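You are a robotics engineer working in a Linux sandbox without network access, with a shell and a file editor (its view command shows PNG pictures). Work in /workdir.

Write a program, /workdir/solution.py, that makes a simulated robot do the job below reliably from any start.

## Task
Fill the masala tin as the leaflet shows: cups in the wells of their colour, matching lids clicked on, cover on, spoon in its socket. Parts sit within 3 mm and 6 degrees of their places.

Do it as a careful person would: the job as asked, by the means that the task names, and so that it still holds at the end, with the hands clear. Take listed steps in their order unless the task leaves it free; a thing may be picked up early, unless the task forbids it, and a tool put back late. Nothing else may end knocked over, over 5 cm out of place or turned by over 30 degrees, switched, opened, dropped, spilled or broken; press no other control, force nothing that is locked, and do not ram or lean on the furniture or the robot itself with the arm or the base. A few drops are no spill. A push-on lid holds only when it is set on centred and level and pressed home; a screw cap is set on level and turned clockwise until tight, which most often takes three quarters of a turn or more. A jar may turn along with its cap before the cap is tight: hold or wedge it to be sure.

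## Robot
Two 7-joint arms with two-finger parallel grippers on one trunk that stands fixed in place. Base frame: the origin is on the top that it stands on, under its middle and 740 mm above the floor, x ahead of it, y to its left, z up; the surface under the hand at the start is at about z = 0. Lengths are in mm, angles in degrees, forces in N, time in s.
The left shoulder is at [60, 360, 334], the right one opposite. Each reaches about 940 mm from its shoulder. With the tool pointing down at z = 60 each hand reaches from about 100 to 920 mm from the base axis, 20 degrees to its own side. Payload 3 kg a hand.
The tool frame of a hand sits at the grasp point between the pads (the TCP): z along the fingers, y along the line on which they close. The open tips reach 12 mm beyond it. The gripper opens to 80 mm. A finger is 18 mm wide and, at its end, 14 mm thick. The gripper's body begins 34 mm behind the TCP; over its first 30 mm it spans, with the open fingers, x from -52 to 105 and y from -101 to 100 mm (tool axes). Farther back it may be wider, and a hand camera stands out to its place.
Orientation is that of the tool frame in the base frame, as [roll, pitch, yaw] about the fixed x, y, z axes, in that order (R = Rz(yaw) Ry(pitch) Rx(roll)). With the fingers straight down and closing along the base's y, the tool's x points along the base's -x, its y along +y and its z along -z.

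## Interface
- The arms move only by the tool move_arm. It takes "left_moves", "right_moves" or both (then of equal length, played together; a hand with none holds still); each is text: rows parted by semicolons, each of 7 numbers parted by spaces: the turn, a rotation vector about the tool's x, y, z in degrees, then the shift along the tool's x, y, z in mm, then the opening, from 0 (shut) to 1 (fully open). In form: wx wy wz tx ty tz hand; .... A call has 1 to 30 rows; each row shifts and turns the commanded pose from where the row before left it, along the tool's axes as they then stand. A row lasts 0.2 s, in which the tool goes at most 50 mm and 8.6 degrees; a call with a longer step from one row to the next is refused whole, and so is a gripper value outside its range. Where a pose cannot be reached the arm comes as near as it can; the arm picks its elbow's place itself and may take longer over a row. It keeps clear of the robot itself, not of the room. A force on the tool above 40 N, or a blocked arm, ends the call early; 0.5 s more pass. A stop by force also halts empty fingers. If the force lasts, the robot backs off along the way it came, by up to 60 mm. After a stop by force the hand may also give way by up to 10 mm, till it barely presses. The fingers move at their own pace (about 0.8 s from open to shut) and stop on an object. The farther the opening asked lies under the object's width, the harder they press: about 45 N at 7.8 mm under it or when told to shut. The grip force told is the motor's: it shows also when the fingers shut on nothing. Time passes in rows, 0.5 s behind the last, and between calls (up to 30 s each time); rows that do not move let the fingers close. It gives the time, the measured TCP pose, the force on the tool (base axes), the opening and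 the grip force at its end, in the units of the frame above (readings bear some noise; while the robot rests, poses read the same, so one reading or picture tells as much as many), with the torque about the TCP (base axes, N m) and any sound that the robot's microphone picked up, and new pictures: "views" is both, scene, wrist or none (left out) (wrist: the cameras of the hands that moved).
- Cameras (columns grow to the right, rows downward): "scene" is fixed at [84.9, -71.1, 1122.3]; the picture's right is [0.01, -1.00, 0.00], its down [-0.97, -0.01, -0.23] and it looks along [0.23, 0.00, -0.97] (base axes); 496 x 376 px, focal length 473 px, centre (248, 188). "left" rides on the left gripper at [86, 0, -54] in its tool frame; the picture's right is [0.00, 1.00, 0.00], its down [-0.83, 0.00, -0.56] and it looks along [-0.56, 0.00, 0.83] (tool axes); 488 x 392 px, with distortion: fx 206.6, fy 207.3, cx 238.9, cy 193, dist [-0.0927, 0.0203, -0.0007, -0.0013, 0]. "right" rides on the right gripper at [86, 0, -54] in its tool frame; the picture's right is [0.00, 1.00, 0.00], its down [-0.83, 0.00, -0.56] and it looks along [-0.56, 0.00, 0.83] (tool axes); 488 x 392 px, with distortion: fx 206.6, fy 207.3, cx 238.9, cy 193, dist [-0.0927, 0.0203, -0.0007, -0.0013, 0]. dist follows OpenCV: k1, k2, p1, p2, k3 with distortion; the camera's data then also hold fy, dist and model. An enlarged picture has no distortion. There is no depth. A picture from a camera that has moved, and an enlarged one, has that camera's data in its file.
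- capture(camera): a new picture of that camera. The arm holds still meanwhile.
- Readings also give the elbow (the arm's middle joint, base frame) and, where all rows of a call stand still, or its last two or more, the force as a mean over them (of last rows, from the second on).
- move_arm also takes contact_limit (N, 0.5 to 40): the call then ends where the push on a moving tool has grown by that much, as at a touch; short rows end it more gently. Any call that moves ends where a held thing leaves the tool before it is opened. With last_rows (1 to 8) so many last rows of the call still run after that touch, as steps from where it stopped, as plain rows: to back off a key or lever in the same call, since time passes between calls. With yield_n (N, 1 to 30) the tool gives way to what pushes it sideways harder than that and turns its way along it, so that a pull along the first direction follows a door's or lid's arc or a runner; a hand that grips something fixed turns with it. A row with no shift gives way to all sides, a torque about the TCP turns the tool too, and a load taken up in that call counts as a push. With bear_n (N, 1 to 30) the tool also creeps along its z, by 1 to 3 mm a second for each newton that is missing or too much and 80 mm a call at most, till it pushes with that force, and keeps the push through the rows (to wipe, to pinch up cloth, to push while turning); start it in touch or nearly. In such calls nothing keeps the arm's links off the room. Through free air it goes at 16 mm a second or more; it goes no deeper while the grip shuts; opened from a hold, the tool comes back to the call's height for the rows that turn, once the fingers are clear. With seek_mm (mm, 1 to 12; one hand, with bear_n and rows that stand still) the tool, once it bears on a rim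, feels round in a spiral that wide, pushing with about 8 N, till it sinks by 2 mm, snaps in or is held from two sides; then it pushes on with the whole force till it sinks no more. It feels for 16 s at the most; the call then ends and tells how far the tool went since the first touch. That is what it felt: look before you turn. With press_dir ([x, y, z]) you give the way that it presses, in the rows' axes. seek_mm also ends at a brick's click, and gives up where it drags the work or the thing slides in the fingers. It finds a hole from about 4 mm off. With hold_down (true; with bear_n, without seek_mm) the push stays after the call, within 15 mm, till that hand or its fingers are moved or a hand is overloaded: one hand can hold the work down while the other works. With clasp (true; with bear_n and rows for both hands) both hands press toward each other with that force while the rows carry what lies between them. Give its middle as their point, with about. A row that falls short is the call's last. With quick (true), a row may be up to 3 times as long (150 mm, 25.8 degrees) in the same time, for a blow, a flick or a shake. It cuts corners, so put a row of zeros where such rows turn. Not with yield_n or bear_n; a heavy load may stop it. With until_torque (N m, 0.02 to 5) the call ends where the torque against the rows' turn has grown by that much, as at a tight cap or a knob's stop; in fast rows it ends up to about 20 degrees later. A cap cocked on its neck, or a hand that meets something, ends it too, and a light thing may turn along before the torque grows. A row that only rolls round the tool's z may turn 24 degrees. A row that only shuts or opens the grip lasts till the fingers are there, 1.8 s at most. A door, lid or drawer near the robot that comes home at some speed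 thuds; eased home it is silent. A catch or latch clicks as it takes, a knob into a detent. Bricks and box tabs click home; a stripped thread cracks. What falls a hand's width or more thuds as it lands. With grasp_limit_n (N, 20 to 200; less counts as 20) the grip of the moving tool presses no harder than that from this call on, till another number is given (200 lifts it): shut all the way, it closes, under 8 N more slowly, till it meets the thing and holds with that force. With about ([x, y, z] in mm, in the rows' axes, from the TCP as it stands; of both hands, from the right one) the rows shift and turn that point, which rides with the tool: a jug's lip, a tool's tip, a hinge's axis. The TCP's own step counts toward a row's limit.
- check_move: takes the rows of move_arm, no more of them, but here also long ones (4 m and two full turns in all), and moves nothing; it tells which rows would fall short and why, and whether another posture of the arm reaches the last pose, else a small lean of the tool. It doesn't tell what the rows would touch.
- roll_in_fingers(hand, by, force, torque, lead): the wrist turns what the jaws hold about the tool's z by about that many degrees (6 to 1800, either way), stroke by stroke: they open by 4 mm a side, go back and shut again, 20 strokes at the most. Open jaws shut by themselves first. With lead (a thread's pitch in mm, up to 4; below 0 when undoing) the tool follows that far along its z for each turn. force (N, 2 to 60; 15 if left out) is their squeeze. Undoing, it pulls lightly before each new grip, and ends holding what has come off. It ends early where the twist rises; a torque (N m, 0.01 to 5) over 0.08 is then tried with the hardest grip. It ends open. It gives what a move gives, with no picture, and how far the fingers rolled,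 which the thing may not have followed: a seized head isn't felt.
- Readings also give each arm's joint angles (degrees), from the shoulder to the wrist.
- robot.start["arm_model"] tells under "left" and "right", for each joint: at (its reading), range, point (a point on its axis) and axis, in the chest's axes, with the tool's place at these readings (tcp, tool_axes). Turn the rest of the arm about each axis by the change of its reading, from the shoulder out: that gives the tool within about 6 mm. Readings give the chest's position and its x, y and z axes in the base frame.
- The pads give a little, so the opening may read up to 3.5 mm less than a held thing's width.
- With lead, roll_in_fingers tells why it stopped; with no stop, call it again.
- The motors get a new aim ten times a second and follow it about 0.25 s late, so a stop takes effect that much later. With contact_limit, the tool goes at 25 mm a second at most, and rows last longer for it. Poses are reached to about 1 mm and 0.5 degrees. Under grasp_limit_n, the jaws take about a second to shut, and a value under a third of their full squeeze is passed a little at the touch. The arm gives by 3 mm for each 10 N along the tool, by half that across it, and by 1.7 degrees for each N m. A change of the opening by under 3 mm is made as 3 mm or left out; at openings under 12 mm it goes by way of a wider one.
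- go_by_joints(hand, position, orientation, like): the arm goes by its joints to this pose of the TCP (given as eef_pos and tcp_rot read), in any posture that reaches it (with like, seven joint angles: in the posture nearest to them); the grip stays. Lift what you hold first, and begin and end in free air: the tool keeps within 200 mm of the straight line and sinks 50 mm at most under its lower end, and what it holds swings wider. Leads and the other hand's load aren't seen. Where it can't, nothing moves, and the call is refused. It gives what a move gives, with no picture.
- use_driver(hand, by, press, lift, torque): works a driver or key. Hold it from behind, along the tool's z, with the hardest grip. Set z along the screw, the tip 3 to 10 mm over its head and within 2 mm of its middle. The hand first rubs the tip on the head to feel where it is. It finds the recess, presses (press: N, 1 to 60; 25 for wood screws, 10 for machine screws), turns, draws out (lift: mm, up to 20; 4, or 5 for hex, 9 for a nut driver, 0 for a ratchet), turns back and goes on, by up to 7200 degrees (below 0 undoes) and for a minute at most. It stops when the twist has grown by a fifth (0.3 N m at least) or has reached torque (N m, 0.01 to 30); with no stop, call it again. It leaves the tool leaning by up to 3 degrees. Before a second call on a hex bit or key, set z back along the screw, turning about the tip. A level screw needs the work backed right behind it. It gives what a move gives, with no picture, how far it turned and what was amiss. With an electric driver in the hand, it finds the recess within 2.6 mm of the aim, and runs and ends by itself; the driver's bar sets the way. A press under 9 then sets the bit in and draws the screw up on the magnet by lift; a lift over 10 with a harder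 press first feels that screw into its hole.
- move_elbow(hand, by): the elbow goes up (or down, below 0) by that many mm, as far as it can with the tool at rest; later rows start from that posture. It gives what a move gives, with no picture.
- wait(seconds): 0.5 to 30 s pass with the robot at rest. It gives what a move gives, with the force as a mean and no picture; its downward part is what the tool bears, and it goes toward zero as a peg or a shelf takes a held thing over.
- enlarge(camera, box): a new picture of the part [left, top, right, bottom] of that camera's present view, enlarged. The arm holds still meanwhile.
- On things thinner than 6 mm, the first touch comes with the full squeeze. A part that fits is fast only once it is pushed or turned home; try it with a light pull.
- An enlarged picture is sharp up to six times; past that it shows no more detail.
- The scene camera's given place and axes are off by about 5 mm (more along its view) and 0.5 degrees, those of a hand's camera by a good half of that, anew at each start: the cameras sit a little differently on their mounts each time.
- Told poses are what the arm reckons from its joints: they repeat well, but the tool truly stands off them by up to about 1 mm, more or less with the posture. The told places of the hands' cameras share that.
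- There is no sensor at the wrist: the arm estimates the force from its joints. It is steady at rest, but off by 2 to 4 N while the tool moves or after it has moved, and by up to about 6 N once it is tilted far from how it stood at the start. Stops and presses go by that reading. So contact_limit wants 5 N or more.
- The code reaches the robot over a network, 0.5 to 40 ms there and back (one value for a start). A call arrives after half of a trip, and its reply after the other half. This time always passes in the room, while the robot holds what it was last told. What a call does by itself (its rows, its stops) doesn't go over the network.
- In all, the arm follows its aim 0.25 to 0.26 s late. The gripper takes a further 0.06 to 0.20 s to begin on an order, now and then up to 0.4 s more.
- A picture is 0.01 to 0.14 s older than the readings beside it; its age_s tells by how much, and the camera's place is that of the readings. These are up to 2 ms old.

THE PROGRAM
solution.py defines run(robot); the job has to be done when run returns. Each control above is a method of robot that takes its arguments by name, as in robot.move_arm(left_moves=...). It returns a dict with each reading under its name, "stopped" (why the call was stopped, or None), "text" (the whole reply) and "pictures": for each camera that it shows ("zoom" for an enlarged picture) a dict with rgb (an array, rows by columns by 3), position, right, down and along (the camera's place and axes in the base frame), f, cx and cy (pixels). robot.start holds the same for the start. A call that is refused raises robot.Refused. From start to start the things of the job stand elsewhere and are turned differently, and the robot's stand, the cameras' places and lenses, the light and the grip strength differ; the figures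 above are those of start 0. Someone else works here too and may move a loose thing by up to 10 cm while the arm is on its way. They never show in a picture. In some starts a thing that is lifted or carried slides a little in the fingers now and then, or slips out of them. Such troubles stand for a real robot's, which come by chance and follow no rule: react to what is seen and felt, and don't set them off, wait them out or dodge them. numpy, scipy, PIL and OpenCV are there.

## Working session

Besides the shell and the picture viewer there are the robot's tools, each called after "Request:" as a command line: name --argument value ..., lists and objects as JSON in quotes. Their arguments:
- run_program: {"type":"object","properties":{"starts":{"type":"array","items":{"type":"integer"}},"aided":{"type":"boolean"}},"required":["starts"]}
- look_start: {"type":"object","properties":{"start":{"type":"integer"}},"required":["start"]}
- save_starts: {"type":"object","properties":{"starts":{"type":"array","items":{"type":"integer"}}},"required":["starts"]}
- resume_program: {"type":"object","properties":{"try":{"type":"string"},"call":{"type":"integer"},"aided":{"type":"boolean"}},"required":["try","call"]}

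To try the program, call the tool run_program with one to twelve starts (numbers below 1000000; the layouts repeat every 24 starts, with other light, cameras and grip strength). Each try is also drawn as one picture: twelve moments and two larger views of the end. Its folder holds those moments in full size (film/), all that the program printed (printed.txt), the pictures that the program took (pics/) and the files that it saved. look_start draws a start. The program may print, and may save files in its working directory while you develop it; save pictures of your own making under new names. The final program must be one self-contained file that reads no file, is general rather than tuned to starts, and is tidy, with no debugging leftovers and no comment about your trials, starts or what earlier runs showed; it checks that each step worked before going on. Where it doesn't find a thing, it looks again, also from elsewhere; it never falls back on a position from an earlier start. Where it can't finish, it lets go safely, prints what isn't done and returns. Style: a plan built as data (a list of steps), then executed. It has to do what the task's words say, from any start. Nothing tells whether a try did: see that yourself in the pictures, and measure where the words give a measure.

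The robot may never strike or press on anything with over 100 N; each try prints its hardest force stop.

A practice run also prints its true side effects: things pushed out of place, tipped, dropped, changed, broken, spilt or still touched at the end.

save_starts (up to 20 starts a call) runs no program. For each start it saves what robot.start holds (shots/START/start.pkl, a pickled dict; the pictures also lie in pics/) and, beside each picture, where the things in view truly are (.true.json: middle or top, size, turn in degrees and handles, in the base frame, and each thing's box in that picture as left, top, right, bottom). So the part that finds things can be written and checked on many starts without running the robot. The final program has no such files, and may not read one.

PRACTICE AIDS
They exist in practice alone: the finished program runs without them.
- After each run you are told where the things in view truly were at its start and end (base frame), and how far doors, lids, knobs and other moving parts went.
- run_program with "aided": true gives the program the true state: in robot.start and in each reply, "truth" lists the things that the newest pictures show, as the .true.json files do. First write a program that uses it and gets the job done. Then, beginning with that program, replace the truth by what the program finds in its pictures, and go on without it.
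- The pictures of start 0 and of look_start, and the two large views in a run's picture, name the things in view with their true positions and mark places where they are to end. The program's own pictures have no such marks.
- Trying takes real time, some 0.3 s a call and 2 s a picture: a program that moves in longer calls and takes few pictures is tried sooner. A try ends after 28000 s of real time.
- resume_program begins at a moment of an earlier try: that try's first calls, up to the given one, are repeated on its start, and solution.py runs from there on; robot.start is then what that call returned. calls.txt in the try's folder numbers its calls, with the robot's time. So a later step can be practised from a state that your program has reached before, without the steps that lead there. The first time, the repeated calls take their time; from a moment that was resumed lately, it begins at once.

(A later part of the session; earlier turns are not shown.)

```bash
cd /workdir && wc -l src/*.py && cat src/00_head.py src/10_kin.py
```

```text
   110 src/00_head.py
   223 src/10_kin.py
   196 src/20_bench.py
   157 src/30_arm.py
   273 src/40_plan.py
   306 src/50_view.py
   106 src/55_chart.py
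   240 src/60_eyes.py
   352 src/70_job.py
  1963 total
"""Fill the masala tin as its leaflet shows: cups, lids, cover, spoon.

The job is the list PLAN at the end of this file.  Each step finds its part with
the hand cameras, plans a clear way for one arm, moves the part and then checks
the result; a step that failed is tried again from what the cameras show then.

Lengths are in mm, angles in degrees.  A pose is (x, y, z, heading, pitch): the
heading is the way the hand's camera looks, and a positive pitch leans the hand
away from its camera's side, so that the camera rises.
"""
from contextlib import contextmanager
from copy import copy, deepcopy
from dataclasses import dataclass, replace
from itertools import product

import cv2
import numpy as np
from scipy.ndimage import maximum_filter
from scipy.optimize import linear_sum_assignment
from scipy.spatial.transform import Rotation

# ------------------------------------------------------------------ the parts

CUP_RADIUS, CUP_LIP, CUP_HEIGHT = 24.5, 23.2, 42.0
LID_RADIUS, LID_PLUG, LID_TOP, LID_KNOB, LID_HEIGHT, PLUG_RADIUS = 25.2, 6.0, 10.0, 7.0, 24.0, 20.5
LID_SEAT = 40.0                      # underside of a lid that is home on a cup in the tin
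TIN_RADIUS, TIN_LEDGE = 114.0, 16.0
RIM_RADIUS, RIM_BORE, RIM_TOP = 108.0, 105.0, 30.0
WELL_RING, WELL_RADIUS, WELL_TOP, WELL_FLOOR, LABEL_RADIUS = 69.0, 25.5, 14.0, 4.0, 23.2
SOCKET_ARM, SOCKET_RADIUS, SOCKET_BORE, SOCKET_TOP, SOCKET_FLOOR = 132.0, 10.5, 6.75, 36.0, 4.0
COVER_RADIUS, COVER_WINDOW, COVER_TOP, COVER_KNOB, COVER_HEIGHT = 112.5, 95.5, 60.0, 15.0, 86.0
HANDLE_END, BOWL_MIDDLE, BOWL_END = -40.0, 50.0, 65.0           # along the spoon, from the middle of its handle
HANDLE_RADIUS, BOWL_LENGTH, BOWL_WIDTH, BOWL_RIM = 6.0, 31.0, 23.0, 2.5
TAPER = (HANDLE_END, 2.0, 35.0), (HANDLE_RADIUS, HANDLE_RADIUS, 4.3)
LEAFLET_LEAN, LEAFLET_HEIGHT = 0.58, 270.0      # it recedes by LEAN for each mm of height
LEAFLET_WIDTH = 420.0
TABLE_BESIDE, WALL_BESIDE, WALL_BEHIND = 560.0, 920.0, 270.0      # safe room from the middle of the leaflet's foot

# Tones (see View) of each spice's paint seen from above, of that paint on a cup's wall, and of the spice itself.
PAINTS = {
    "masala": ((0.42, 0.66, 0.86), (0.09, 0.27, 0.44), (0.10, -0.24, -0.69)),          # white
    "fennel": ((-0.45, 0.23, 0.02), (-0.85, -0.30, -0.62), (-0.11, 0.14, -0.09)),      # green
    "chilli": ((0.30, -0.45, -0.30), (-0.21, -0.90, -0.92), (0.05, -0.69, -0.74)),     # red
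    "turmeric": ((0.52, 0.63, -0.17), (0.04, 0.06, -0.88), (0.40, 0.36, -0.90)),       # yellow
    "coriander": ((-0.45, 0.05, 0.75), (-0.94, -0.54, 0.07), (-0.04, 0.02, -0.16)),    # blue
    "cumin": ((-0.66, -0.45, -0.25), (-0.97, -0.92, -0.82), (-0.41, -0.35, -0.45)),    # black
    "mustard": ((-0.13, -0.18, 0.59), (-0.56, -0.71, -0.01), (-0.79, -0.78, -0.65)),   # purple
}
WOOD = (0.15, 0.08, -0.03)

SIDES = ("left", "right")
FULL_OPENING, LOOSE = 80.0, 9.0      # the fingers let go by opening LOOSE wider than a thing


class Trouble(Exception):
    """A step went otherwise than planned; it may be tried again."""


class Refusal(Trouble):
    """The robot refused a call, and nothing moved."""


def unit(angle):
    """Level unit vector(s) at this bearing."""
    angle = np.radians(angle)
    return np.stack([np.cos(angle), np.sin(angle)], -1)


def bearing(vector):
    return np.degrees(np.arctan2(vector[..., 1], vector[..., 0]))


def wrap(angle):
    return (np.asarray(angle) + 180.0) % 360.0 - 180.0


def length(vector):
    return np.linalg.norm(vector, axis=-1)


def at_height(xy, z):
    xy = np.asarray(xy, float)
    return np.concatenate([xy, np.broadcast_to(z, xy.shape[:-1])[..., None]], -1)


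def ring(radius, z, count):
    """Points round a level circle about the origin."""
    return at_height(radius * unit(np.arange(count) * 360.0 / count), z)


WELLS = np.vstack([(0, 0), WELL_RING * unit(np.arange(30, 360, 60))])      # in the tin's axes, with its socket along x


def raised(pose, height):
    return pose + np.multiply.outer(height, [0, 0, 1, 0, 0])


def tool_axes(pose):
    """Rotation matrices (the tool's axes as columns) of poses."""
    heading, pitch = np.radians(pose[..., 3]), np.radians(pose[..., 4])
    ch, sh, cp, sp = np.cos(heading), np.sin(heading), np.cos(pitch), np.sin(pitch)
    return np.stack([np.stack([-ch * cp, -sh * cp, sp], -1),
                     np.stack([-sh, ch, 0 * ch], -1),
                     np.stack([-ch * sp, -sh * sp, -cp], -1)], -1)


def pose_of(position, axes):
    return np.r_[position, bearing(axes[:2, 1]) - 90, np.degrees(np.arctan2(axes[2, 0], -axes[2, 2]))]


# ------------------------------------------------------ arm model and clearance

BODY_MARGIN, THING_MARGIN, JOINT_MARGIN = 22.0, 2.0, 3.0
FREE_HEIGHT = 104.0                  # a TCP this high passes over all that stands on the table
SHOULDER_ROOM = 208.0                # the robot keeps a wrist this far from the other arm's shoulder
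AMPLE = 25.0                         # more slack than this is no better

# Spheres (x, y, z, radius) that wrap the gripper's body and camera, in tool axes.
PALM = np.array([(0, y, -52, 19) for y in np.linspace(-85, 85, 9)]
                + [(0, y, -78, 25) for y in np.linspace(-77, 77, 5)]
                + [(0, y, -117, 24) for y in (-72, 78)]
                + [(-37, 0, -60, 22), (52, 0, -73, 11), (88, 0, -55, 21)], float)
# The post between the arms: its foot and bracket, then its leaning pole.
POST_FOOT = np.array([(*xy, z, 22) for xy in 34 * unit(np.arange(0, 360, 30)) for z in (5, 28)] + [(0, 0, 60, 32)]
                     + [(x, y, 99, 15) for x in range(-90, 51, 20) for y in (-13, 13)], float)
POST_POLE = np.array([(-8 - 0.2 * z, 0, z, 24) for z in range(60, 900, 35)], float)
# Styles of posture, as joint angles for a hand straight ahead: elbow up or swivelled, then elbow out or wrist turned in.
PLAIN_STYLES = [(-swivel, 10, swivel, 125, 0, 45, 0) for swivel in (0, -35, 35)]
ODD_STYLES = [np.array(style) * (side, 1, side, 1, side, 1, side) for side in (1, -1)
              for style in ((-60, 75, 65, 160, -80, 100, 60), (-50, 60, 50, 110, -80, 40, 0), (-20, 20, 0, 155, 135, -8, -135))]


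def hand_spheres(opening):
    fingers = [(x, side * (opening / 2 + y), z, radius) for side in (-1, 1)
               for x, y, z, radius in ((-3, 7, 5, 7), (3, 7, 5, 7), (0, 9, -7, 10), (0, 15, -24, 13))]
    return np.vstack([PALM, fingers])


def sphere_gap(these, those):
    """Least gap between two sets of spheres, for each case of the batch."""
    a, b = these[..., :3], those[..., :3]
    squared = (a * a).sum(-1)[..., :, None] + (b * b).sum(-1)[..., None, :] - 2 * a @ np.swapaxes(b, -1, -2)
    return (np.sqrt(np.maximum(squared, 0)) - these[..., :, None, 3] - those[..., None, :, 3]).min((-1, -2))


@dataclass
class Leaflet:
    """The standing leaflet, by the middle of its foot edge, that edge's bearing and half its width."""
    foot: np.ndarray
    along: float
    half: float

    def gap(self, spheres):
        offset = spheres[..., :2] - self.foot
        z = spheres[..., 2]
        before = (LEAFLET_LEAN * z - offset @ unit(self.along - 90)) / np.hypot(1, LEAFLET_LEAN)
        beside = np.abs(offset @ unit(self.along)) - self.half
        apart = np.stack([before, beside, z - LEAFLET_HEIGHT], -1)
        return length(np.maximum(apart, 0)) + np.minimum(apart.max(-1), 0) - spheres[..., 3]


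@dataclass
class Room:
    """What a moving arm has to keep clear of."""
    robot: np.ndarray                # spheres of the other arm and the pole
    shoulder: np.ndarray             # the other arm's shoulder
    columns: np.ndarray              # upright tubes on the table: x, y, bore, radius, top
    leaflet: Leaflet
    margin: float = BODY_MARGIN      # to keep from the robot itself

    def gap(self, spheres):
        """Least gap from the spheres to the things in the room, for each case of the batch."""
        offset = spheres[..., :2] - self.leaflet.foot
        walls = np.minimum(WALL_BEHIND - offset[..., 0], WALL_BESIDE - np.abs(offset[..., 1])) - spheres[..., 3]
        gaps = [walls.min(-1), self.leaflet.gap(spheres).min(-1), sphere_gap(spheres, POST_FOOT)]
        if len(self.columns):
            x, y, bore, radius, top = self.columns.T
            away = np.hypot(spheres[..., 0, None] - x, spheres[..., 1, None] - y)
            beside = np.maximum(np.maximum(away - radius, bore - away), 0)
            above = np.maximum(spheres[..., 2, None] - top, 0)
            gaps.append((np.hypot(beside, above) - spheres[..., 3, None]).min((-1, -2)))
        return np.min(gaps, 0)


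class Chain:
    """One arm's kinematics and shape, for batches of joint angles."""

    def __init__(self, model, chest):
        self.at, self.limits = np.array(model["at"]), np.array(model["range"])
        self.points = np.array(model["point"]) + chest
        self.axes = np.array(model["axis"])
        self.axes /= length(self.axes)[:, None]
        self.cross = np.cross(np.eye(3), self.axes[:, None])
        self.tool = np.eye(4)
        self.tool[:3, :3] = Rotation.from_matrix(np.array(model["tool_axes"]).T).as_matrix()
        self.tool[:3, 3] = np.array(model["tcp"]) + chest
        self.base = self.points[0, :2]
        self.sense = np.sign(self.axes[0, 2])

        shoulder, _, upper, elbow, wrist, _, flange = self.points
        up = -self.tool[:3, 2]
        fore = self.axes[4] * np.sign(self.axes[4] @ (elbow - wrist))
        parts = {
            "base": [(-1, at_height(self.base, z), r) for z, r in ((30, 82), (85, 81), (140, 75), (200, 70), (260, 72))]
                    + [(-1, at_height(self.base + (x, y), 5), 52) for x in (-105, -50) for y in (-45, 45)]
                    + [(0, shoulder + s * self.axes[1], 68) for s in (-58, 0, 58)],
            "upper": [(2, shoulder + t * (upper - shoulder), 62) for t in (0.3, 0.55, 0.8)],
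            "elbow": [(3, elbow + s * self.axes[3], 64) for s in (-50, 50)] + [(4, wrist + d * fore, 60) for d in (310, 240)],
            "wrist": [(4, wrist + d * fore + s * self.axes[5], r) for d, s, r in ((160, 60, 42), (80, 75, 38), (0, 70, 50))]
                     + [(5, wrist, 55)] + [(5, flange + d * up, 46) for d in (160, 100, 40)],
        }
        flat = [(name, *sphere) for name, spheres in parts.items() for sphere in spheres]
        self.part = np.array([name for name, *_ in flat])
        self.link = np.array([link for _, link, _, _ in flat])
        self.centres = np.array([np.r_[centre, 1] for _, _, centre, _ in flat])
        self.radii = np.array([radius for *_, radius in flat], float)

    def links(self, joints):
        """Each link's displacement from the model's posture, then the fixed base's."""
        angle = np.radians(joints - self.at)[..., None, None]
        turn = np.eye(3) + np.sin(angle) * self.cross + (1 - np.cos(angle)) * (self.cross @ self.cross)
        moves = np.tile(np.eye(4), (len(joints), 8, 1, 1))
        moves[:, :7, :3, :3] = turn
        moves[:, :7, :3, 3] = self.points - (turn @ self.points[..., None])[..., 0]
        for i in range(1, 7):
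            moves[:, i] = moves[:, i - 1] @ moves[:, i]
        return moves

    def forward(self, joints):
        return self.links(joints)[:, 6] @ self.tool

    def solve(self, joints, poses, rounds):
        """Least joint motion toward the poses; also tells where they were reached."""
        wanted = tool_axes(poses)
        for i in range(rounds + 1):
            moves = self.links(joints)[:, :7]
            tool = moves[:, 6] @ self.tool
            shift = (poses[:, :3] - tool[:, :3, 3]) / 300
            turn = np.cross(tool[:, :3, :3], wanted, axis=1).sum(-1) / 2
            error = np.hstack([shift, turn])
            if i == rounds or np.abs(error).max() < 1e-3:
                break
            axes = (moves[..., :3, :3] @ self.axes[..., None])[..., 0]
            points = (moves[..., :3, :3] @ self.points[..., None])[..., 0] + moves[..., :3, 3]
            rates = np.concatenate([np.cross(axes, tool[:, None, :3, 3] - points) / 300, axes], -1)
            weights = np.linalg.solve(np.swapaxes(rates, 1, 2) @ rates + 1e-3 * np.eye(6), error[..., None])
            step = np.degrees(rates @ weights)[..., 0]
            step *= np.minimum(1, 25 / (np.abs(step).max(1, keepdims=True) + 1e-9))
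            joints = np.clip(joints + step, *self.limits.T)
        facing = (tool[:, :3, :3] * wanted).sum((1, 2)) > 2
        return joints, facing & (length(error) < 0.012)

    def postures(self, poses, styles):
        """Postures in these styles that reach the poses, and which pose each is for."""
        which = np.repeat(np.arange(len(poses)), len(styles))
        swing, middle = bearing(poses[which, :2] - self.base), self.limits[6].mean()
        seeds = np.tile(np.array(styles, float), (len(poses), 1))
        seeds[:, 0] += self.sense * swing
        seeds[:, 6] = wrap(seeds[:, 6] + self.sense * (swing - poses[which, 3]) - middle) + middle
        joints, reached = self.solve(np.clip(seeds, *self.limits.T), poses[which], 25)
        return joints[reached], which[reached]

    def spheres(self, joints, opening, load=None):
        """Spheres of the arm's links, and of the hand with what it holds."""
        moves = self.links(joints)
        arm = (moves[:, self.link] @ self.centres[..., None])[..., 0]
        arm[..., 3] = self.radii
        local = hand_spheres(opening)
        local = np.broadcast_to(local, (len(joints), *local.shape))
        if load is not None:
            local = np.concatenate([local, np.broadcast_to(load, (len(joints), *load.shape[-2:]))], 1)
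        tool = moves[:, 6] @ self.tool
        centres = local[..., :3] @ np.swapaxes(tool[:, :3, :3], 1, 2) + tool[:, None, :3, 3]
        return arm, np.concatenate([centres, local[..., 3:]], -1)

    def slack(self, joints, room, opening, load=None):
        """How much room these postures leave, in mm or the like; below zero they won't do."""
        arm, hand = self.spheres(joints, opening, load)
        own, bare = arm[:, np.isin(self.part, ("base", "upper"))], hand[:, :len(hand_spheres(opening))]
        outer = np.concatenate([arm[:, self.part == "wrist"], bare], 1)
        limbs = arm[:, self.part != "base"]
        palm = hand[:, :len(PALM)]
        body = np.minimum(sphere_gap(outer, own), sphere_gap(np.concatenate([limbs, bare], 1), room.robot))
        body = np.minimum(body, sphere_gap(palm, arm[:, self.part == "elbow"]))
        body = np.minimum(body, length(arm[:, self.link == 5][:, 0, :3] - room.shoulder) - SHOULDER_ROOM)
        things = np.minimum(room.gap(hand), room.gap(limbs) - 15)
        things = np.minimum(things, (palm[..., 2] - palm[..., 3]).min(1))
        things = np.minimum(things, (limbs[..., 2] - limbs[..., 3]).min(1) - 15)
        if load is not None:
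            held = hand[:, bare.shape[1]:]
            things = np.minimum(things, np.minimum(sphere_gap(held, own), sphere_gap(held, room.robot)) + 8)
        ends = np.minimum(joints - self.limits[:, 0], self.limits[:, 1] - joints).min(1)
        ends = np.minimum(ends, joints[:, 3] - 35)
        return np.min([body - room.margin, 2.5 * (things - THING_MARGIN), 2.5 * (ends - JOINT_MARGIN)], 0).clip(None, AMPLE)

    def sweep(self, joints, ways, room, opening, load=None):
        """Follow a batch of ways (rows of poses) from these postures: the last postures and the least slack."""
        joints = np.array(np.broadcast_to(joints, (len(ways), 7)))
        least = np.full(len(ways), AMPLE)
        if load is not None:
            load = np.broadcast_to(load, (len(ways), *load.shape[-2:]))
        for leg in range(1, ways.shape[1]):
            start, change = ways[:, leg - 1], ways[:, leg] - ways[:, leg - 1]
            steps = int(max(length(change[:, :3]).max() / 30, length(change[:, 3:]).max() / 12)) + 1
            for share in np.arange(1, steps + 1) / steps:
                live = np.flatnonzero(least > -AMPLE)
                if len(live):
                    joints[live], reached = self.solve(joints[live], (start + share * change)[live], 4)
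                    slack = self.slack(joints[live], room, opening, None if load is None else load[live])
                    least[live] = np.minimum(least[live], np.where(reached, slack, -np.inf))
        return joints, least

    def swing(self, starts, ends, room, opening):
        """Least slack of moves by the joints; the tool also has to stay above all that stands on the table."""
        starts, ends = np.broadcast_arrays(np.atleast_2d(starts), np.atleast_2d(ends))
        floor = np.minimum(self.forward(starts)[:, 2, 3], FREE_HEIGHT) - 12
        least = np.full(len(starts), AMPLE)
        for share in np.linspace(0, 1, int(np.abs(ends - starts).max() / 6) + 3)[1:]:
            live = np.flatnonzero(least > -AMPLE)
            if len(live):
                joints = (starts + share * (ends - starts))[live]
                aloft = 2.5 * (self.forward(joints)[:, 2, 3] - floor[live])
                least[live] = np.min([least[live], self.slack(joints, room, opening), aloft], 0)
        return least

    def is_direct(self, start, end):
        """Moved by the joints, the tool stays near the straight line and hardly sinks."""
        tool = self.forward(np.linspace(start, end, 25))[:, :3, 3]
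        offset, line = tool - tool[0], tool[-1] - tool[0]
        along = np.clip(offset @ line / (line @ line + 1e-9), 0, 1)
        return length(offset - np.outer(along, line)).max() < 170 and tool[:, 2].min() > tool[[0, -1], 2].min() - 35
```

```bash
cd /workdir && cat src/20_bench.py src/30_arm.py
```

```text
# ------------------------------------------------------------ what lies where

LYING = 60.0                         # a cup or lid that leans more has fallen over


@dataclass
class Hold:
    """How a hand has a thing."""
    offset: tuple                    # the TCP in the thing's axes
    width: float                     # what the fingers read on it
    opening: float                   # the opening that goes round it
    turn: float = 0.0                # the hand's heading and pitch against the thing's
    lean: float = 0.0
    anyhow: bool = False             # it is taken as if it stood upright, and may turn in the fingers

    def fits(self, width, play):
        return abs(width - self.width) < play + 11 * self.anyhow

    def between(self, place, pose):
        """This hold as it is with the thing at the place and the hand at the pose."""
        turn, lean = pose[3:] - place[3:]
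        return replace(self, offset=(pose[:3] - place[:3]) @ thing_axes(place), turn=turn, lean=lean)

    def facing(self, thing, headings):
        """The places that the thing counts as having when taken at these headings; of a slant, the part along each is kept."""
        kind, places = KINDS[thing.kind], turned(thing.place, headings)
        places[:, 4] *= 0 if self.anyhow else unit(places[:, 3] - thing.place[3])[:, 0]
        places[:, :3] += (thing_axes(thing.place) - thing_axes(places)) @ ((0, 0, kind.waist) if self.anyhow else kind.hold.offset)
        return places

    def hand(self, places):
        """The hand's poses that bring the thing to these places."""
        return np.concatenate([places[..., :3] + thing_axes(places) @ self.offset,
                               places[..., 3:] + (self.turn, self.lean)], -1)

    def on(self, thing, headings):
        """The hand's poses that take the thing at these headings."""
        return self.hand(self.facing(thing, headings))

    def place(self, pose):
        """The thing's place with the hand at this pose."""
        place = pose - (0, 0, 0, self.turn, self.lean)
        place[:3] -= thing_axes(place) @ self.offset
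        return place

    def load(self, thing):
        """The thing's spheres in tool axes."""
        spheres = thing.spheres()
        spheres[:, :3] = (spheres[:, :3] - self.offset) @ tool_axes(np.array([0, 0, 0, self.turn, self.lean]))
        return spheres


@dataclass
class Kind:
    """How a kind of thing stands in the way, and how it is handled."""
    columns: tuple                   # upright tubes: distance along its heading, bore, radius, top
    hold: Hold = None                # the usual one
    heights: tuple = ()              # heights to carry it at, the lowest first
    entry: float = 0.0               # how far it sinks into its seat
    zoom: float = 2.0                # how much a close look at it is enlarged
    waist: float = 0.0               # where along its axis its bulk lies
    on_edge: tuple = (13, 30)        # left at this height and slant, it rocks onto its underside

    @property
    def top(self):
        return self.columns[0][3]


KINDS = {
    "tin": Kind(((0, RIM_BORE, TIN_RADIUS, RIM_TOP), (0, 0, RIM_BORE, WELL_TOP), (SOCKET_ARM, 0, SOCKET_RADIUS, SOCKET_TOP))),
    "cup": Kind(((0, 0, CUP_RADIUS, CUP_HEIGHT),),
                Hold((0, 0, 32), 48.5, 59), heights=(66, 104), entry=10, zoom=3, waist=21),
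    "lid": Kind(((0, 0, LID_RADIUS, LID_TOP), (0, 0, LID_KNOB, LID_HEIGHT)),
                Hold((0, 0, 24), 13.2, 36), heights=(76, 104), entry=7, zoom=3, waist=8, on_edge=(34, 66)),
    "cover": Kind(((0, 0, COVER_RADIUS, COVER_TOP), (0, 0, COVER_KNOB, COVER_HEIGHT)),
                  Hold((0, 0, 77), 28.8, 56), heights=(86, 110), entry=15, zoom=1.5, waist=58),
    "spoon": Kind(tuple((along, 0, 8, 6) for along in range(-35, 35, 13)) + ((BOWL_MIDDLE, 0, 16, 8),),
                  Hold((0, 0, 8), 11.5, 46), heights=(70, 100, 140), entry=32),
}


def thing_axes(place):
    """A thing's place is given like a pose, with its z axis up at no pitch."""
    return tool_axes(place) * (-1, 1, -1)


@dataclass(eq=False)
class Thing:
    kind: str
    spice: str = ""
    place: np.ndarray = None         # middle of its underside (the spoon's: of its handle); None if not known
    home: bool = False               # it sits where it belongs, and moves with the tin
    lost: bool = True                # it has to be looked for before its place can be trusted

    @property
    def name(self):
        return f"{self.spice} {self.kind}".strip()

    @property
    def overturned(self):
        return bool(self.spice) and abs(self.place[4]) > LYING

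    @property
    def middle(self):
        return self.place[:3] + thing_axes(self.place) @ KINDS[self.kind].hold.offset

    def columns(self):
        axes = thing_axes(self.place)
        return [(*(self.place[:2] + axes[:2] @ (along, 0, top / 2)), bore, radius,
                 self.place[2] + axes[2] @ (along, 0, top) + radius * abs(axes[2, 0]))
                for along, bore, radius, top in KINDS[self.kind].columns]

    def tubes(self):
        """Its columns as far as they hide other things (x, y, bore, radius, bottom, top); the cover's top is glass."""
        return [(x, y, COVER_WINDOW if radius == COVER_RADIUS else bore, radius, self.place[2], top)
                for x, y, bore, radius, top in self.columns()]

    def spheres(self):
        """Spheres round its outline, in its own axes."""
        if self.kind == "spoon":
            return np.array([(along, 0, 0, radius) for along, _, radius, _ in KINDS["spoon"].columns], float)
        _, _, radius, top = KINDS[self.kind].columns[0]
        centres = np.vstack([ring(radius - 6, z, 8 + int(radius / 4)) for z in {6, max(6, top - 6)}])
        return np.column_stack([centres, np.full(len(centres), 7.0)])


def turned(place, headings):
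    """The place at each of these headings."""
    places = np.tile(np.asarray(place, float), (len(headings), 1))
    places[:, 3] = headings
    return places


class Bench:
    """All that is known of the table."""

    def __init__(self):
        things = [Thing(kind) for kind in ("tin", "cover", "spoon")]
        things += [Thing(kind, spice) for kind in ("cup", "lid") for spice in PAINTS]
        self.things = {thing.name: thing for thing in things}
        self.tin = self.things["tin"]
        self.wells = {}              # the middle of each spice's well, in the tin's axes
        self.leaflet = Leaflet(np.array([570.0, 0.0]), 90.0, 2000.0)    # until it is seen: all across the far side

    def known(self, *without):
        return [thing for thing in self.things.values() if thing.place is not None and thing not in without]

    def trusted(self, *without):
        return [thing for thing in self.known(*without) if not (self.tin if thing.home else thing).lost]

    def lost(self):
        """The things to look for; the tin has to wait while the cover lies askew on it."""
        cover = self.things["cover"]
        hidden = not (cover.lost or cover.home) and cover.place[2] > 12 and length((cover.place - self.tin.place)[:2]) < 200
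        return [thing for thing in self.things.values() if thing.lost and not (hidden and thing is self.tin)]

    def columns(self, *without):
        return np.array([column for thing in self.known(*without) for column in thing.columns()]).reshape(-1, 5)

    def tubes(self, *without):
        return [tube for thing in self.trusted(*without) for tube in thing.tubes()]

    def home(self, thing):
        """The place where the thing belongs."""
        centre, heading = self.tin.place[:2], self.tin.place[3]
        if thing.kind == "spoon":
            return np.r_[centre + SOCKET_ARM * unit(heading), SOCKET_FLOOR - HANDLE_END, heading, -90]
        if thing.spice:
            centre = centre + thing_axes(self.tin.place)[:2, :2] @ self.wells[thing.spice]
        return np.r_[centre, {"cup": WELL_FLOOR, "lid": LID_SEAT, "cover": TIN_LEDGE}[thing.kind], heading, 0]

    def without(self, thing):
        bench = copy(self)
        bench.things = {name: other for name, other in self.things.items() if other is not thing}
        return bench

    def finished(self):
        """A bench on which only the spoon is still to be put away."""
        bench = Bench()
        bench.leaflet, bench.things["cover"].home = self.leaflet, True
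        bench.put(bench.tin, self.tin.place)
        return bench

    def with_tin(self, place):
        bench = deepcopy(self)
        bench.put(bench.tin, place)
        return bench

    def put(self, thing, place):
        """Note a thing's place; what the tin holds goes with it."""
        thing.place, thing.lost = place, False
        for part in self.things.values():
            if part.home:
                part.place = self.home(part)


# -------------------------------------------------------------------- one arm

ROW_SHIFT, ROW_TURN, MOST_ROWS = 45.0, 7.5, 30


class Arm:
    """An arm's readings, the pose that it was last told, and its moves."""

    def __init__(self, robot, side):
        self.robot, self.side = robot, side
        self.chain = Chain(robot.start["arm_model"][side], np.array(robot.start["chest position"]))
        self.mount = np.zeros(3)     # how its camera truly sits against its told place
        self.opening = FULL_OPENING
        self.held = self.hold = None
        self.snapped = False
        self.way_out = None          # while the hand is down among the things: where it goes back to
        self.pose = np.zeros(5)
        self.read(robot.start)
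        self.take_stock()

    def read(self, reply):
        self.joints = np.array(reply[f"{self.side}_joint angles"])
        self.width = reply[f"{self.side}_gripper_width"]
        self.force = np.array(reply[f"{self.side}_contact_force"])
        self.axes = Rotation.from_euler("xyz", reply[f"{self.side}_tcp_rot"], degrees=True).as_matrix()
        self.measured = self.unwound(pose_of(reply[f"{self.side}_eef_pos"], self.axes))

    def take_stock(self):
        """After a stop the next rows begin where the arm stands."""
        self.pose, self.told_axes = self.measured.copy(), self.axes

    def call(self, control, **arguments):
        try:
            reply = getattr(self.robot, control)(**arguments)
        except self.robot.Refused as refusal:
            raise Refusal(f"the {self.side} arm refused: {refusal}") from refusal
        if f"{self.side}_eef_pos" in reply:
            self.read(reply)
        self.snapped |= "heard: snap" in reply["text"]
        return reply

    def unwound(self, poses):
        """The poses with whole turns added, so that the first has about the hand's heading."""
        return poses + (0, 0, 0, 360 * np.round((self.pose[3] - np.atleast_2d(poses)[0, 3]) / 360), 0)

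    def rows(self, way, shift, turn):
        """Rows from the told pose through the poses of the way, with the pose after each."""
        askew = Rotation.from_matrix(tool_axes(self.pose).T @ self.told_axes).as_rotvec(degrees=True)
        squaring = np.linspace(1, 0, int(length(askew) / turn + 0.9) + 1)
        poses = [self.pose] * len(squaring)
        for goal in way:
            change = goal - poses[-1]
            count = int(max(length(change[:3]) / shift, np.abs(change[3:]).sum() / turn)) + 1
            poses += list(poses[-1] + np.outer(np.arange(1, count + 1) / count, change))
        poses = np.array(poses)
        axes = tool_axes(poses)
        axes[:len(squaring)] = axes[0] @ Rotation.from_rotvec(np.outer(squaring, askew), degrees=True).as_matrix()
        turns = Rotation.from_matrix(np.swapaxes(axes[:-1], 1, 2) @ axes[1:]).as_rotvec(degrees=True)
        shifts = np.einsum("ni,nij->nj", np.diff(poses[:, :3], axis=0), axes[:-1])
        rows = np.column_stack([turns, shifts, np.full(len(turns), self.opening / FULL_OPENING)])
        return [" ".join(f"{value:.3f}" for value in row) for row in rows], poses[1:]

    def in_reach(self, way):
        rows, _ = self.rows(way, 400, 60)
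        return "every row is in reach" in self.call("check_move", **{f"{self.side}_moves": ";".join(rows)})["text"]

    def slide(self, *way, shift=ROW_SHIFT, touch=None):
        """Go straight through these poses. With touch (N) it ends at a contact, and tells whether it did."""
        rows, poses = self.rows(way, shift, ROW_TURN)
        options = {} if touch is None else {"contact_limit": touch}
        for first in range(0, len(rows), MOST_ROWS):
            start, self.pose = self.pose, poses[first:first + MOST_ROWS][-1]
            self.told_axes = tool_axes(self.pose)
            reply = self.call("move_arm", **{f"{self.side}_moves": ";".join(rows[first:first + MOST_ROWS])}, **options)
            short = "out of reach" in reply["text"] and length(self.measured - self.pose) > 4
            held_up = reply["stopped"] or (short and "out of reach")
            if "on the row's line" in reply["text"]:
                leg = self.pose - start
                self.pose = start + leg * ((self.measured - start)[:3] @ leg[:3]) / (leg[:3] @ leg[:3])
            elif held_up:
                self.take_stock()
            self.check_grip()
            if reply["stopped"] and touch is not None:
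                return True
            if held_up:
                raise Trouble(f"the {self.side} arm was held up: {held_up}")
        return False

    def withdraw(self):
        if self.way_out is not None:
            self.slide(self.way_out, shift=20)
            self.way_out = None

    def swing(self, goal):
        """Go to this posture by the joints, in as few calls as the robot takes; where it takes none, slide."""
        path = list(np.linspace(self.joints, goal, int(np.abs(goal - self.joints).max() / 12) + 2)[1:])
        while path:
            count = len(path)
            while count and not (self.chain.is_direct(self.joints, path[count - 1]) and self.go_by_joints(path[count - 1])):
                count = count * 2 // 3
            if not count:
                tool = self.chain.forward(path[0][None])[0]
                self.slide(self.unwound(pose_of(tool[:3, 3], tool[:3, :3])))
            del path[:count or 1]

    def go_by_joints(self, joints):
        tool = self.chain.forward(joints[None])[0]
        try:
            reply = self.call("go_by_joints", hand=self.side, position=tool[:3, 3].tolist(), like=joints.tolist(),
                              orientation=Rotation.from_matrix(tool[:3, :3]).as_euler("xyz", degrees=True).tolist())
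        except Refusal:
            return False
        self.take_stock()
        if reply["stopped"] or length(self.measured[:3] - tool[:3, 3]) > 6:
            raise Trouble(f"the {self.side} arm was held up: {reply['stopped'] or 'out of reach'}")
        return True

    def fingers(self, opening):
        if opening != self.opening:
            self.opening = opening
            self.call("move_arm", **{f"{self.side}_moves": f"0 0 0 0 0 0 {opening / FULL_OPENING:.3f}"})

    def grip(self, thing, place, hold):
        """Shut the fingers on the thing at this place; tells whether they met something of its width."""
        opening = self.opening
        self.fingers(0)
        if not hold.fits(self.width, 3):
            self.fingers(opening)
            return False
        self.held, self.hold, self.way_out = thing, hold.between(place, self.measured), None
        self.hold.offset[1] = 0
        return True

    @property
    def slipped(self):
        return self.held is not None and not self.hold.fits(self.width, 5)

    def check_grip(self):
        if self.slipped:
            raise Trouble(f"the {self.held.name} slipped")

    def press(self, force, seek=None):
        """Push straight down, feeling round for the seat if seek (mm) is given, and ease off."""
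        def bear(force, rows, **options):
            options[f"{self.side}_moves"] = ";".join([f"0 0 0 0 0 0 {self.opening / FULL_OPENING:.3f}"] * rows)
            self.call("move_arm", bear_n=force, press_dir=(-self.told_axes[2]).tolist(), **options)

        if seek:
            bear(force, 2, seek_mm=seek)
        else:
            bear(force, 10)
        if self.force[2] > 6:
            bear(2, 4)
        self.take_stock()
        self.check_grip()
```

```bash
cd /workdir && cat src/40_plan.py
```

```text
# ------------------------------------------------------------------- planning

HOVER, LAST_LOOK = 76.0, 30.0        # a hand looks at a thing from this far before taking it
PARK = np.array([340.0, 500.0, 600.0, 25.0, 0.0])
SHY = 10.0                           # the robot keeps its arms this much farther apart than from itself
MIRROR = {"left": np.array([1, 1, 1, 1, 1]), "right": np.array([1, -1, 1, -1, 1])}
ALL_ROUND = np.arange(0, 360, 15)
LEANS = (0, 15, -15, 30, -30, 45, 55)
SKEWS = np.array([0, 20, -20, 40, -40])      # taken this far askew, the spoon turns into line as the fingers shut
MEETING = np.array([450.0, -20.0, 200.0, 90.0, -45.0])      # where the spoon is held out to the left hand
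BY_THE_BOWL = Hold((BOWL_MIDDLE, 0, 0), BOWL_WIDTH, BOWL_WIDTH + 30, lean=90)


def backed(poses, distance, lowest=FREE_HEIGHT):
    """The poses drawn back along the fingers."""
    poses = poses - distance * np.concatenate([tool_axes(poses)[..., 2], np.zeros(poses.shape[:-1] + (2,))], -1)
    return raised(poses, np.maximum(lowest - poses[..., 2], 0))


def on_edge(thing, places):
    """The thing tipped either way at these places: a hand can turn it nearly upright, or from upside down onto its side."""
    height, slant = KINDS[thing.kind].on_edge
    if abs(thing.place[4]) > slant + 95:
        height, slant = 37, 110
    return np.vstack([places + (0, 0, height, 0, side * slant) for side in (-1, 1)])


def holds_on(thing):
    """The holds by which a thing can be laid elsewhere the right way up, the plainest first."""
    kind, slant = KINDS[thing.kind], thing.place[4]
    usual = kind.hold.offset
    if thing.kind == "spoon":
        return [replace(kind.hold, offset=np.add(usual, (0, 0, lean / 30)), turn=turn, lean=lean)
                for lean in (0, 15, 30) for turn in (0, 180)]
    if thing.overturned:        # by its waist, where a lid is as wide as a cup
        return [Hold((0, 0, kind.waist) - 5 * tool_axes(np.array([0, 0, 0, 0, lean]))[:, 2], 49, 59, lean=lean)
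                for lean in (slant - 15, slant - 25, slant, 50 - slant, 35 - slant)]
    return [replace(kind.hold, offset=np.add(usual, (np.clip(lean / 5, -6, 6), 0, abs(lean) / 20)), lean=lean) for lean in LEANS]


@dataclass
class Transfer:
    """One way to take a thing and bring it somewhere."""
    arm: Arm
    hold: Hold
    heading: float                   # the heading that the thing counts as having when it is taken
    posture: np.ndarray              # from which the hand looks at it and goes down to it
    way: np.ndarray                  # the hand's poses: lifted, on the way, over the goal, at the goal
    merit: float


class Planner:
    """Finds clear ways for one arm at a time, while the other is parked."""

    def __init__(self, arms, bench):
        self.arms, self.bench = arms, bench
        self.parked = {arm: arm.chain.postures((PARK * MIRROR[arm.side])[None], PLAIN_STYLES)[0][0] for arm in arms}
        stops = np.array([(x, y, 300, heading, 0) for x, y in ((380, -40), (400, 250), (400, 500), (290, 600))
                          for heading in range(0, 360, 60)], float)
        self.stops = {arm: arm.chain.postures(stops * MIRROR[arm.side], PLAIN_STYLES[:1])[0] for arm in arms}
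        self.styles, self.margin = PLAIN_STYLES, BODY_MARGIN
        self.failed = []             # arms and grasp poses that came to nothing

    def other(self, arm):
        return next(other for other in self.arms if other is not arm)

    def room(self, arm, *without, parked=True):
        other = self.other(arm)
        spheres = other.chain.spheres((self.parked[other] if parked else other.joints)[None], FULL_OPENING)
        robot = np.vstack([POST_POLE, np.hstack(spheres)[0] + (0, 0, 0, SHY)])
        return Room(robot, other.chain.points[1], self.bench.columns(*without, arm.held, other.held), self.bench.leaflet, self.margin)

    def route(self, arm, goal, margin):
        """Postures through which the empty hand gets to this one, by up to two stops, or None."""
        chain, stops = arm.chain, self.stops[arm]
        room = replace(self.room(arm, parked=False), margin=margin)
        needed = min(0, chain.slack(np.array([arm.joints, goal]), room, arm.opening).min() - 2)
        if chain.swing(arm.joints, goal, room, arm.opening)[0] > needed:
            return [goal]
        firsts = np.flatnonzero(chain.swing(arm.joints, stops, room, arm.opening) > needed)
        lasts = np.flatnonzero(chain.swing(goal, stops, room, arm.opening) > needed)
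        pairs = sorted(product(firsts, lasts), key=lambda pair: np.abs(
            np.diff([arm.joints, *stops[list(pair)], goal], axis=0)).max(1).sum() + 60 * (pair[0] != pair[1]))
        for first, last in pairs[:40]:
            if first == last or chain.swing(stops[first], stops[last], room, arm.opening)[0] > 0:
                return [stops[i] for i in dict.fromkeys((first, last))] + [goal]
        return None

    def is_clear(self, arm, way, thing, opening):
        """The hand can slide through these poses, by what is known now."""
        room = replace(self.room(arm, thing), margin=0)
        return arm.chain.sweep(arm.joints, np.array([[arm.pose, *way]]), room, opening)[1][0] > -5

    def outlook(self, arm, poses, parked=True):
        """The best clear posture at one of these poses, or None."""
        joints, which = arm.chain.postures(poses, PLAIN_STYLES)
        if not len(joints):
            return None
        slack = arm.chain.slack(joints, self.room(arm, parked=parked), FULL_OPENING)
        merit = np.where(slack > 0, np.minimum(slack, 12) - 0.5 * which - np.abs(joints[:, 2]) / 30, -np.inf)
        return joints[merit.argmax()] if slack.max() > 0 else None

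    def grasps(self, arm, thing, hold, headings):
        """Clear ways down to the thing, the best first: headings, postures over it and at it, slack."""
        poses = hold.on(thing, headings)
        fresh = [not any(arm is tried and length((pose - bad)[:3]) < 20 and abs(wrap(pose[3] - bad[3])) < 50
                         and abs(pose[4] - bad[4]) < 5 for tried, bad in self.failed) for pose in poses]
        poses, headings = poses[fresh], np.asarray(headings)[fresh]
        above, which = arm.chain.postures(backed(poses, HOVER), self.styles) if len(poses) else ([], [])
        if not len(which):
            return []
        room, opening = self.room(arm, thing), hold.opening
        at, slack = arm.chain.sweep(above, np.stack([backed(poses, HOVER), poses], 1)[which], room, opening)
        slack = np.minimum(slack, arm.chain.slack(above, room, opening))
        best = {which[i]: i for i in np.argsort(slack - np.abs(above[:, 2]) / 20) if slack[i] > 0}
        ease = np.abs(above[:, 6] - arm.chain.limits[6].mean()) / 25
        return [(headings[which[i]], above[i], at[i], slack[i]) for i in sorted(best.values(), key=lambda i: ease[i] - slack[i])]

    def carry(self, arm, thing, hold, joints, starts, goals):
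        """For hands that hold the thing at the starts: the best way of each to one of the goals, and its merit."""
        chain, room, load = arm.chain, self.room(arm, thing), hold.load(thing)
        ends = hold.hand(goals)
        postures, which = chain.postures(ends, self.styles)
        good = np.unique(which[chain.slack(postures, room, hold.width + LOOSE) > 0]) if len(which) else []
        ways, merits = np.zeros((len(starts), 4, 5)), np.full(len(starts), -np.inf)
        if not len(good):
            return ways, merits
        # Each end at the heading that keeps the wrist within its turn, and for each start the least turns only.
        ends, goals = ends[good], goals[good]
        swing = bearing(ends[:, :2] - chain.base) - bearing(starts[:, None, :2] - chain.base)
        roll = (joints[:, 6, None] - chain.limits[6].mean()) * chain.sense
        turn = roll + wrap(swing) - wrap(roll + swing - (ends[:, 3] - starts[:, 3, None]))
        order = np.argsort(np.abs(turn), axis=1)
        order = order[:, np.unique(np.linspace(0, len(ends) - 1, 8).astype(int))]
        start, end = np.repeat(np.arange(len(starts)), order.shape[1]), order.ravel()
        last = ends[end]
        last[:, 3] = starts[start, 3] + turn[start, end]
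        bottoms = np.array([hold.place(pose)[2] for pose in starts])
        for rank, (height, bend) in enumerate(product(KINDS[thing.kind].heights, (None, 0.0, 0.6))):
            lifted = raised(starts[start], np.maximum(height - bottoms[start], 0))
            over = raised(last, np.maximum(height - goals[end, 2], 0))
            between = (lifted + over) / 2
            if bend is not None:
                between = lifted + bend * (over - lifted)
                between[:, 0] = np.maximum(between[:, 0], 370)
            way = np.stack([starts[start], lifted, between, over, last], 1)
            moved, rising = chain.sweep(joints[start], way[:, :2], room, hold.width)
            moved, passing = chain.sweep(moved, way[:, 1:4], room, hold.width, load)
            live = np.flatnonzero(np.minimum(rising, passing) > 0)
            if len(live):
                slack = chain.sweep(moved[live], way[live, 3:], room, hold.width + LOOSE)[1]
                slack = np.min([slack, rising[live], passing[live]], 0)
                for i, merit in zip(live, np.where(slack > 0, slack - np.abs(turn[start, end][live]) / 40 - rank, -np.inf)):
                    if merit > merits[start[i]]:
                        ways[start[i]], merits[start[i]] = way[i, 1:], merit
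            if merits.max() > 8 - rank:
                break
        return ways, merits

    def transfer(self, thing, holds, goals, arms=None):
        """The best way to bring the thing to one of the goals, or None; earlier holds are preferred."""
        askew = np.abs(np.radians(thing.place[4]) * unit(ALL_ROUND)[:, 1]) * KINDS[thing.kind].columns[0][2]
        square = SKEWS if thing.kind == "spoon" else ALL_ROUND[askew < 4.4]
        nearest = sorted(arms or self.arms, key=lambda arm: length(thing.place[:2] - arm.chain.base))
        options = []
        for (rank, hold), arm in product(enumerate(holds), nearest):
            grasps = self.grasps(arm, thing, hold, thing.place[3] + (ALL_ROUND if hold.anyhow else square))[:8]
            if grasps:
                heading, above, at, slack = map(np.array, zip(*grasps))
                ways, merits = self.carry(arm, thing, hold, at, hold.on(thing, heading), goals)
                merits += 2 * np.minimum(slack, 15) - np.arange(len(slack)) / 2 - 3 * rank
                merits -= np.abs(heading - thing.place[3]) / 4 * (thing.kind == "spoon")
                options += [Transfer(arm, hold, heading[i], above[i], ways[i], merits[i])
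                            for i in np.flatnonzero(np.isfinite(merits))]
            if any(option.merit > 33 - 3 * rank for option in options):
                break
        return max(options, key=lambda option: option.merit, default=None)

    def homeward(self, thing):
        """The best way to bring the thing straight to where it belongs (the spoon: to the other hand), or None."""
        home, holds = self.bench.home(thing), [KINDS[thing.kind].hold]
        if thing.kind != "spoon":
            return self.transfer(thing, holds, turned(home, home[3] + ALL_ROUND))
        options = [(-np.inf, None)]
        for taker in self.arms:
            meeting = MEETING * MIRROR[taker.side]
            transfer = self.transfer(thing, holds, meeting[None], [self.other(taker)])
            if transfer:
                pose = BY_THE_BOWL.hand(meeting)
                merit = self.carry(taker, thing, BY_THE_BOWL, self.outlook(taker, pose[None])[None], pose[None], home[None])[1][0]
                options.append((min(transfer.merit, 30 + merit), transfer))
        return max(options, key=lambda option: option[0])[1]

    def onward(self, arm, goals):
        """A way on which the hand brings what it holds to one of these places, or None."""
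        for margin in (BODY_MARGIN, BODY_MARGIN - 12) if len(goals) else ():
            with self.supposing(margin=margin):
                ways, merits = self.carry(arm, arm.held, arm.hold, arm.joints[None], arm.pose[None], goals)
            if np.isfinite(merits[0]):
                return ways[0]
        return None

    def resting_places(self, thing, serves=lambda place: True):
        """Places that serve, at a few free spots on the table near the thing, some within each arm's reach."""
        leaflet, others = self.bench.leaflet, self.bench.columns(thing)
        grid = np.array(list(product(range(200, 620, 30), range(-540, 541, 30)))) + (0, leaflet.foot[1])
        headings, free = ALL_ROUND[::3], np.inf
        for along, _, radius, _ in KINDS[thing.kind].columns:
            points = grid[:, None] + along * unit(headings)
            gaps = [(length(points[..., None, :] - others[:, :2]) - others[:, 3]).min(-1),
                    leaflet.gap(at_height(at_height(points, 0), 0)) - 30, TABLE_BESIDE - np.abs(points[..., 1] - leaflet.foot[1])]
            free = np.minimum(free, np.min(gaps, 0) - radius)
        reach = np.array([length(grid - arm.chain.base) for arm in self.arms])
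        risk = sum(np.maximum(300 - length(grid - other.place[:2]), 0) for other in self.bench.known(thing) if other.lost)
        order = np.argsort(length(grid - thing.place[:2]) - 4 * np.minimum(free.max(1), 65) + 3 * risk)
        found, tried = [], []
        for handy in (reach < 660) & (reach.min(0) > 330) & (free.max(1) > 24):
            enough, most = len(found) + 2, len(tried) + 9
            for i in order[handy[order]]:
                if len(found) < enough and len(tried) < most and all(length(grid[i] - other) > 70 for other in tried):
                    tried.append(grid[i])
                    places = turned(np.r_[grid[i], HANDLE_RADIUS * (thing.kind == "spoon"), 0, 0], headings[free[i] > 24])
                    places = list(filter(serves, places)) if thing.kind == "spoon" else list(places) * serves(places[0])
                    found += [places] if places else []
        return np.array(sum(found, [])).reshape(-1, 5)

    @contextmanager
    def supposing(self, **changes):
        """Plan with another bench, other styles or another margin for a while."""
        were = {name: getattr(self, name) for name in changes}
        vars(self).update(changes)
        try:
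            yield
        finally:
            vars(self).update(were)

    def is_handy(self, thing):
        """It can be brought straight home from where it is, when its turn comes."""
        with self.supposing(bench=self.bench.finished() if thing.kind == "spoon" else self.bench):
            transfer = self.homeward(thing)
        return bool(transfer and (thing.kind != "spoon" or transfer.merit > 35))

    def aside(self, thing):
        """The best way to bring a thing that is awkward to take to a place where it is not, or None."""
        with self.supposing(bench=self.bench.without(thing)):
            goals = self.resting_places(thing, lambda place: self.is_handy(replace(thing, place=place)))
        ways = [(holds_on(thing), on_edge(thing, goals) if thing.overturned else goals)]
        if thing.spice and thing.place[4] > 8:
            ways.append(([Hold((0, 0, KINDS[thing.kind].waist + short), 53, opening, anyhow=True)
                          for opening in (69, 62) for short in (2, 7)], goals))
        for (holds, goals), odd in product(ways, (False, True)):
            with self.supposing(styles=PLAIN_STYLES + ODD_STYLES * odd, margin=BODY_MARGIN - 10 * odd):
                transfer = self.transfer(thing, holds, goals) if len(goals) else None
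            if transfer:
                return transfer
        return None

    def in_the_way(self, thing):
        """The open cups and loose lids that stand where the fingers would go, the worst first."""
        fingers = thing.middle[:2] + 35 * unit(thing.place[3] + np.array([90, -90]))
        gaps = {other: length(other.place[:2] - fingers).min() for other in self.bench.known()
                if other.spice not in ("", thing.spice) and not self.bench.things[f"{other.spice} lid"].home}
        return sorted((other for other in gaps if gaps[other] < 65), key=gaps.get)

    def put_away(self, arm):
        """A way on which the hand brings what it holds to a free spot on the table; failing that, straight down."""
        thing = arm.held
        thing.place = arm.hold.place(arm.measured)
        goals = self.resting_places(thing)
        way = self.onward(arm, on_edge(thing, goals) if abs(arm.hold.lean) > LYING else goals)
        return np.array([arm.pose, raised(arm.pose, -thing.place[2])]) if way is None else way
```

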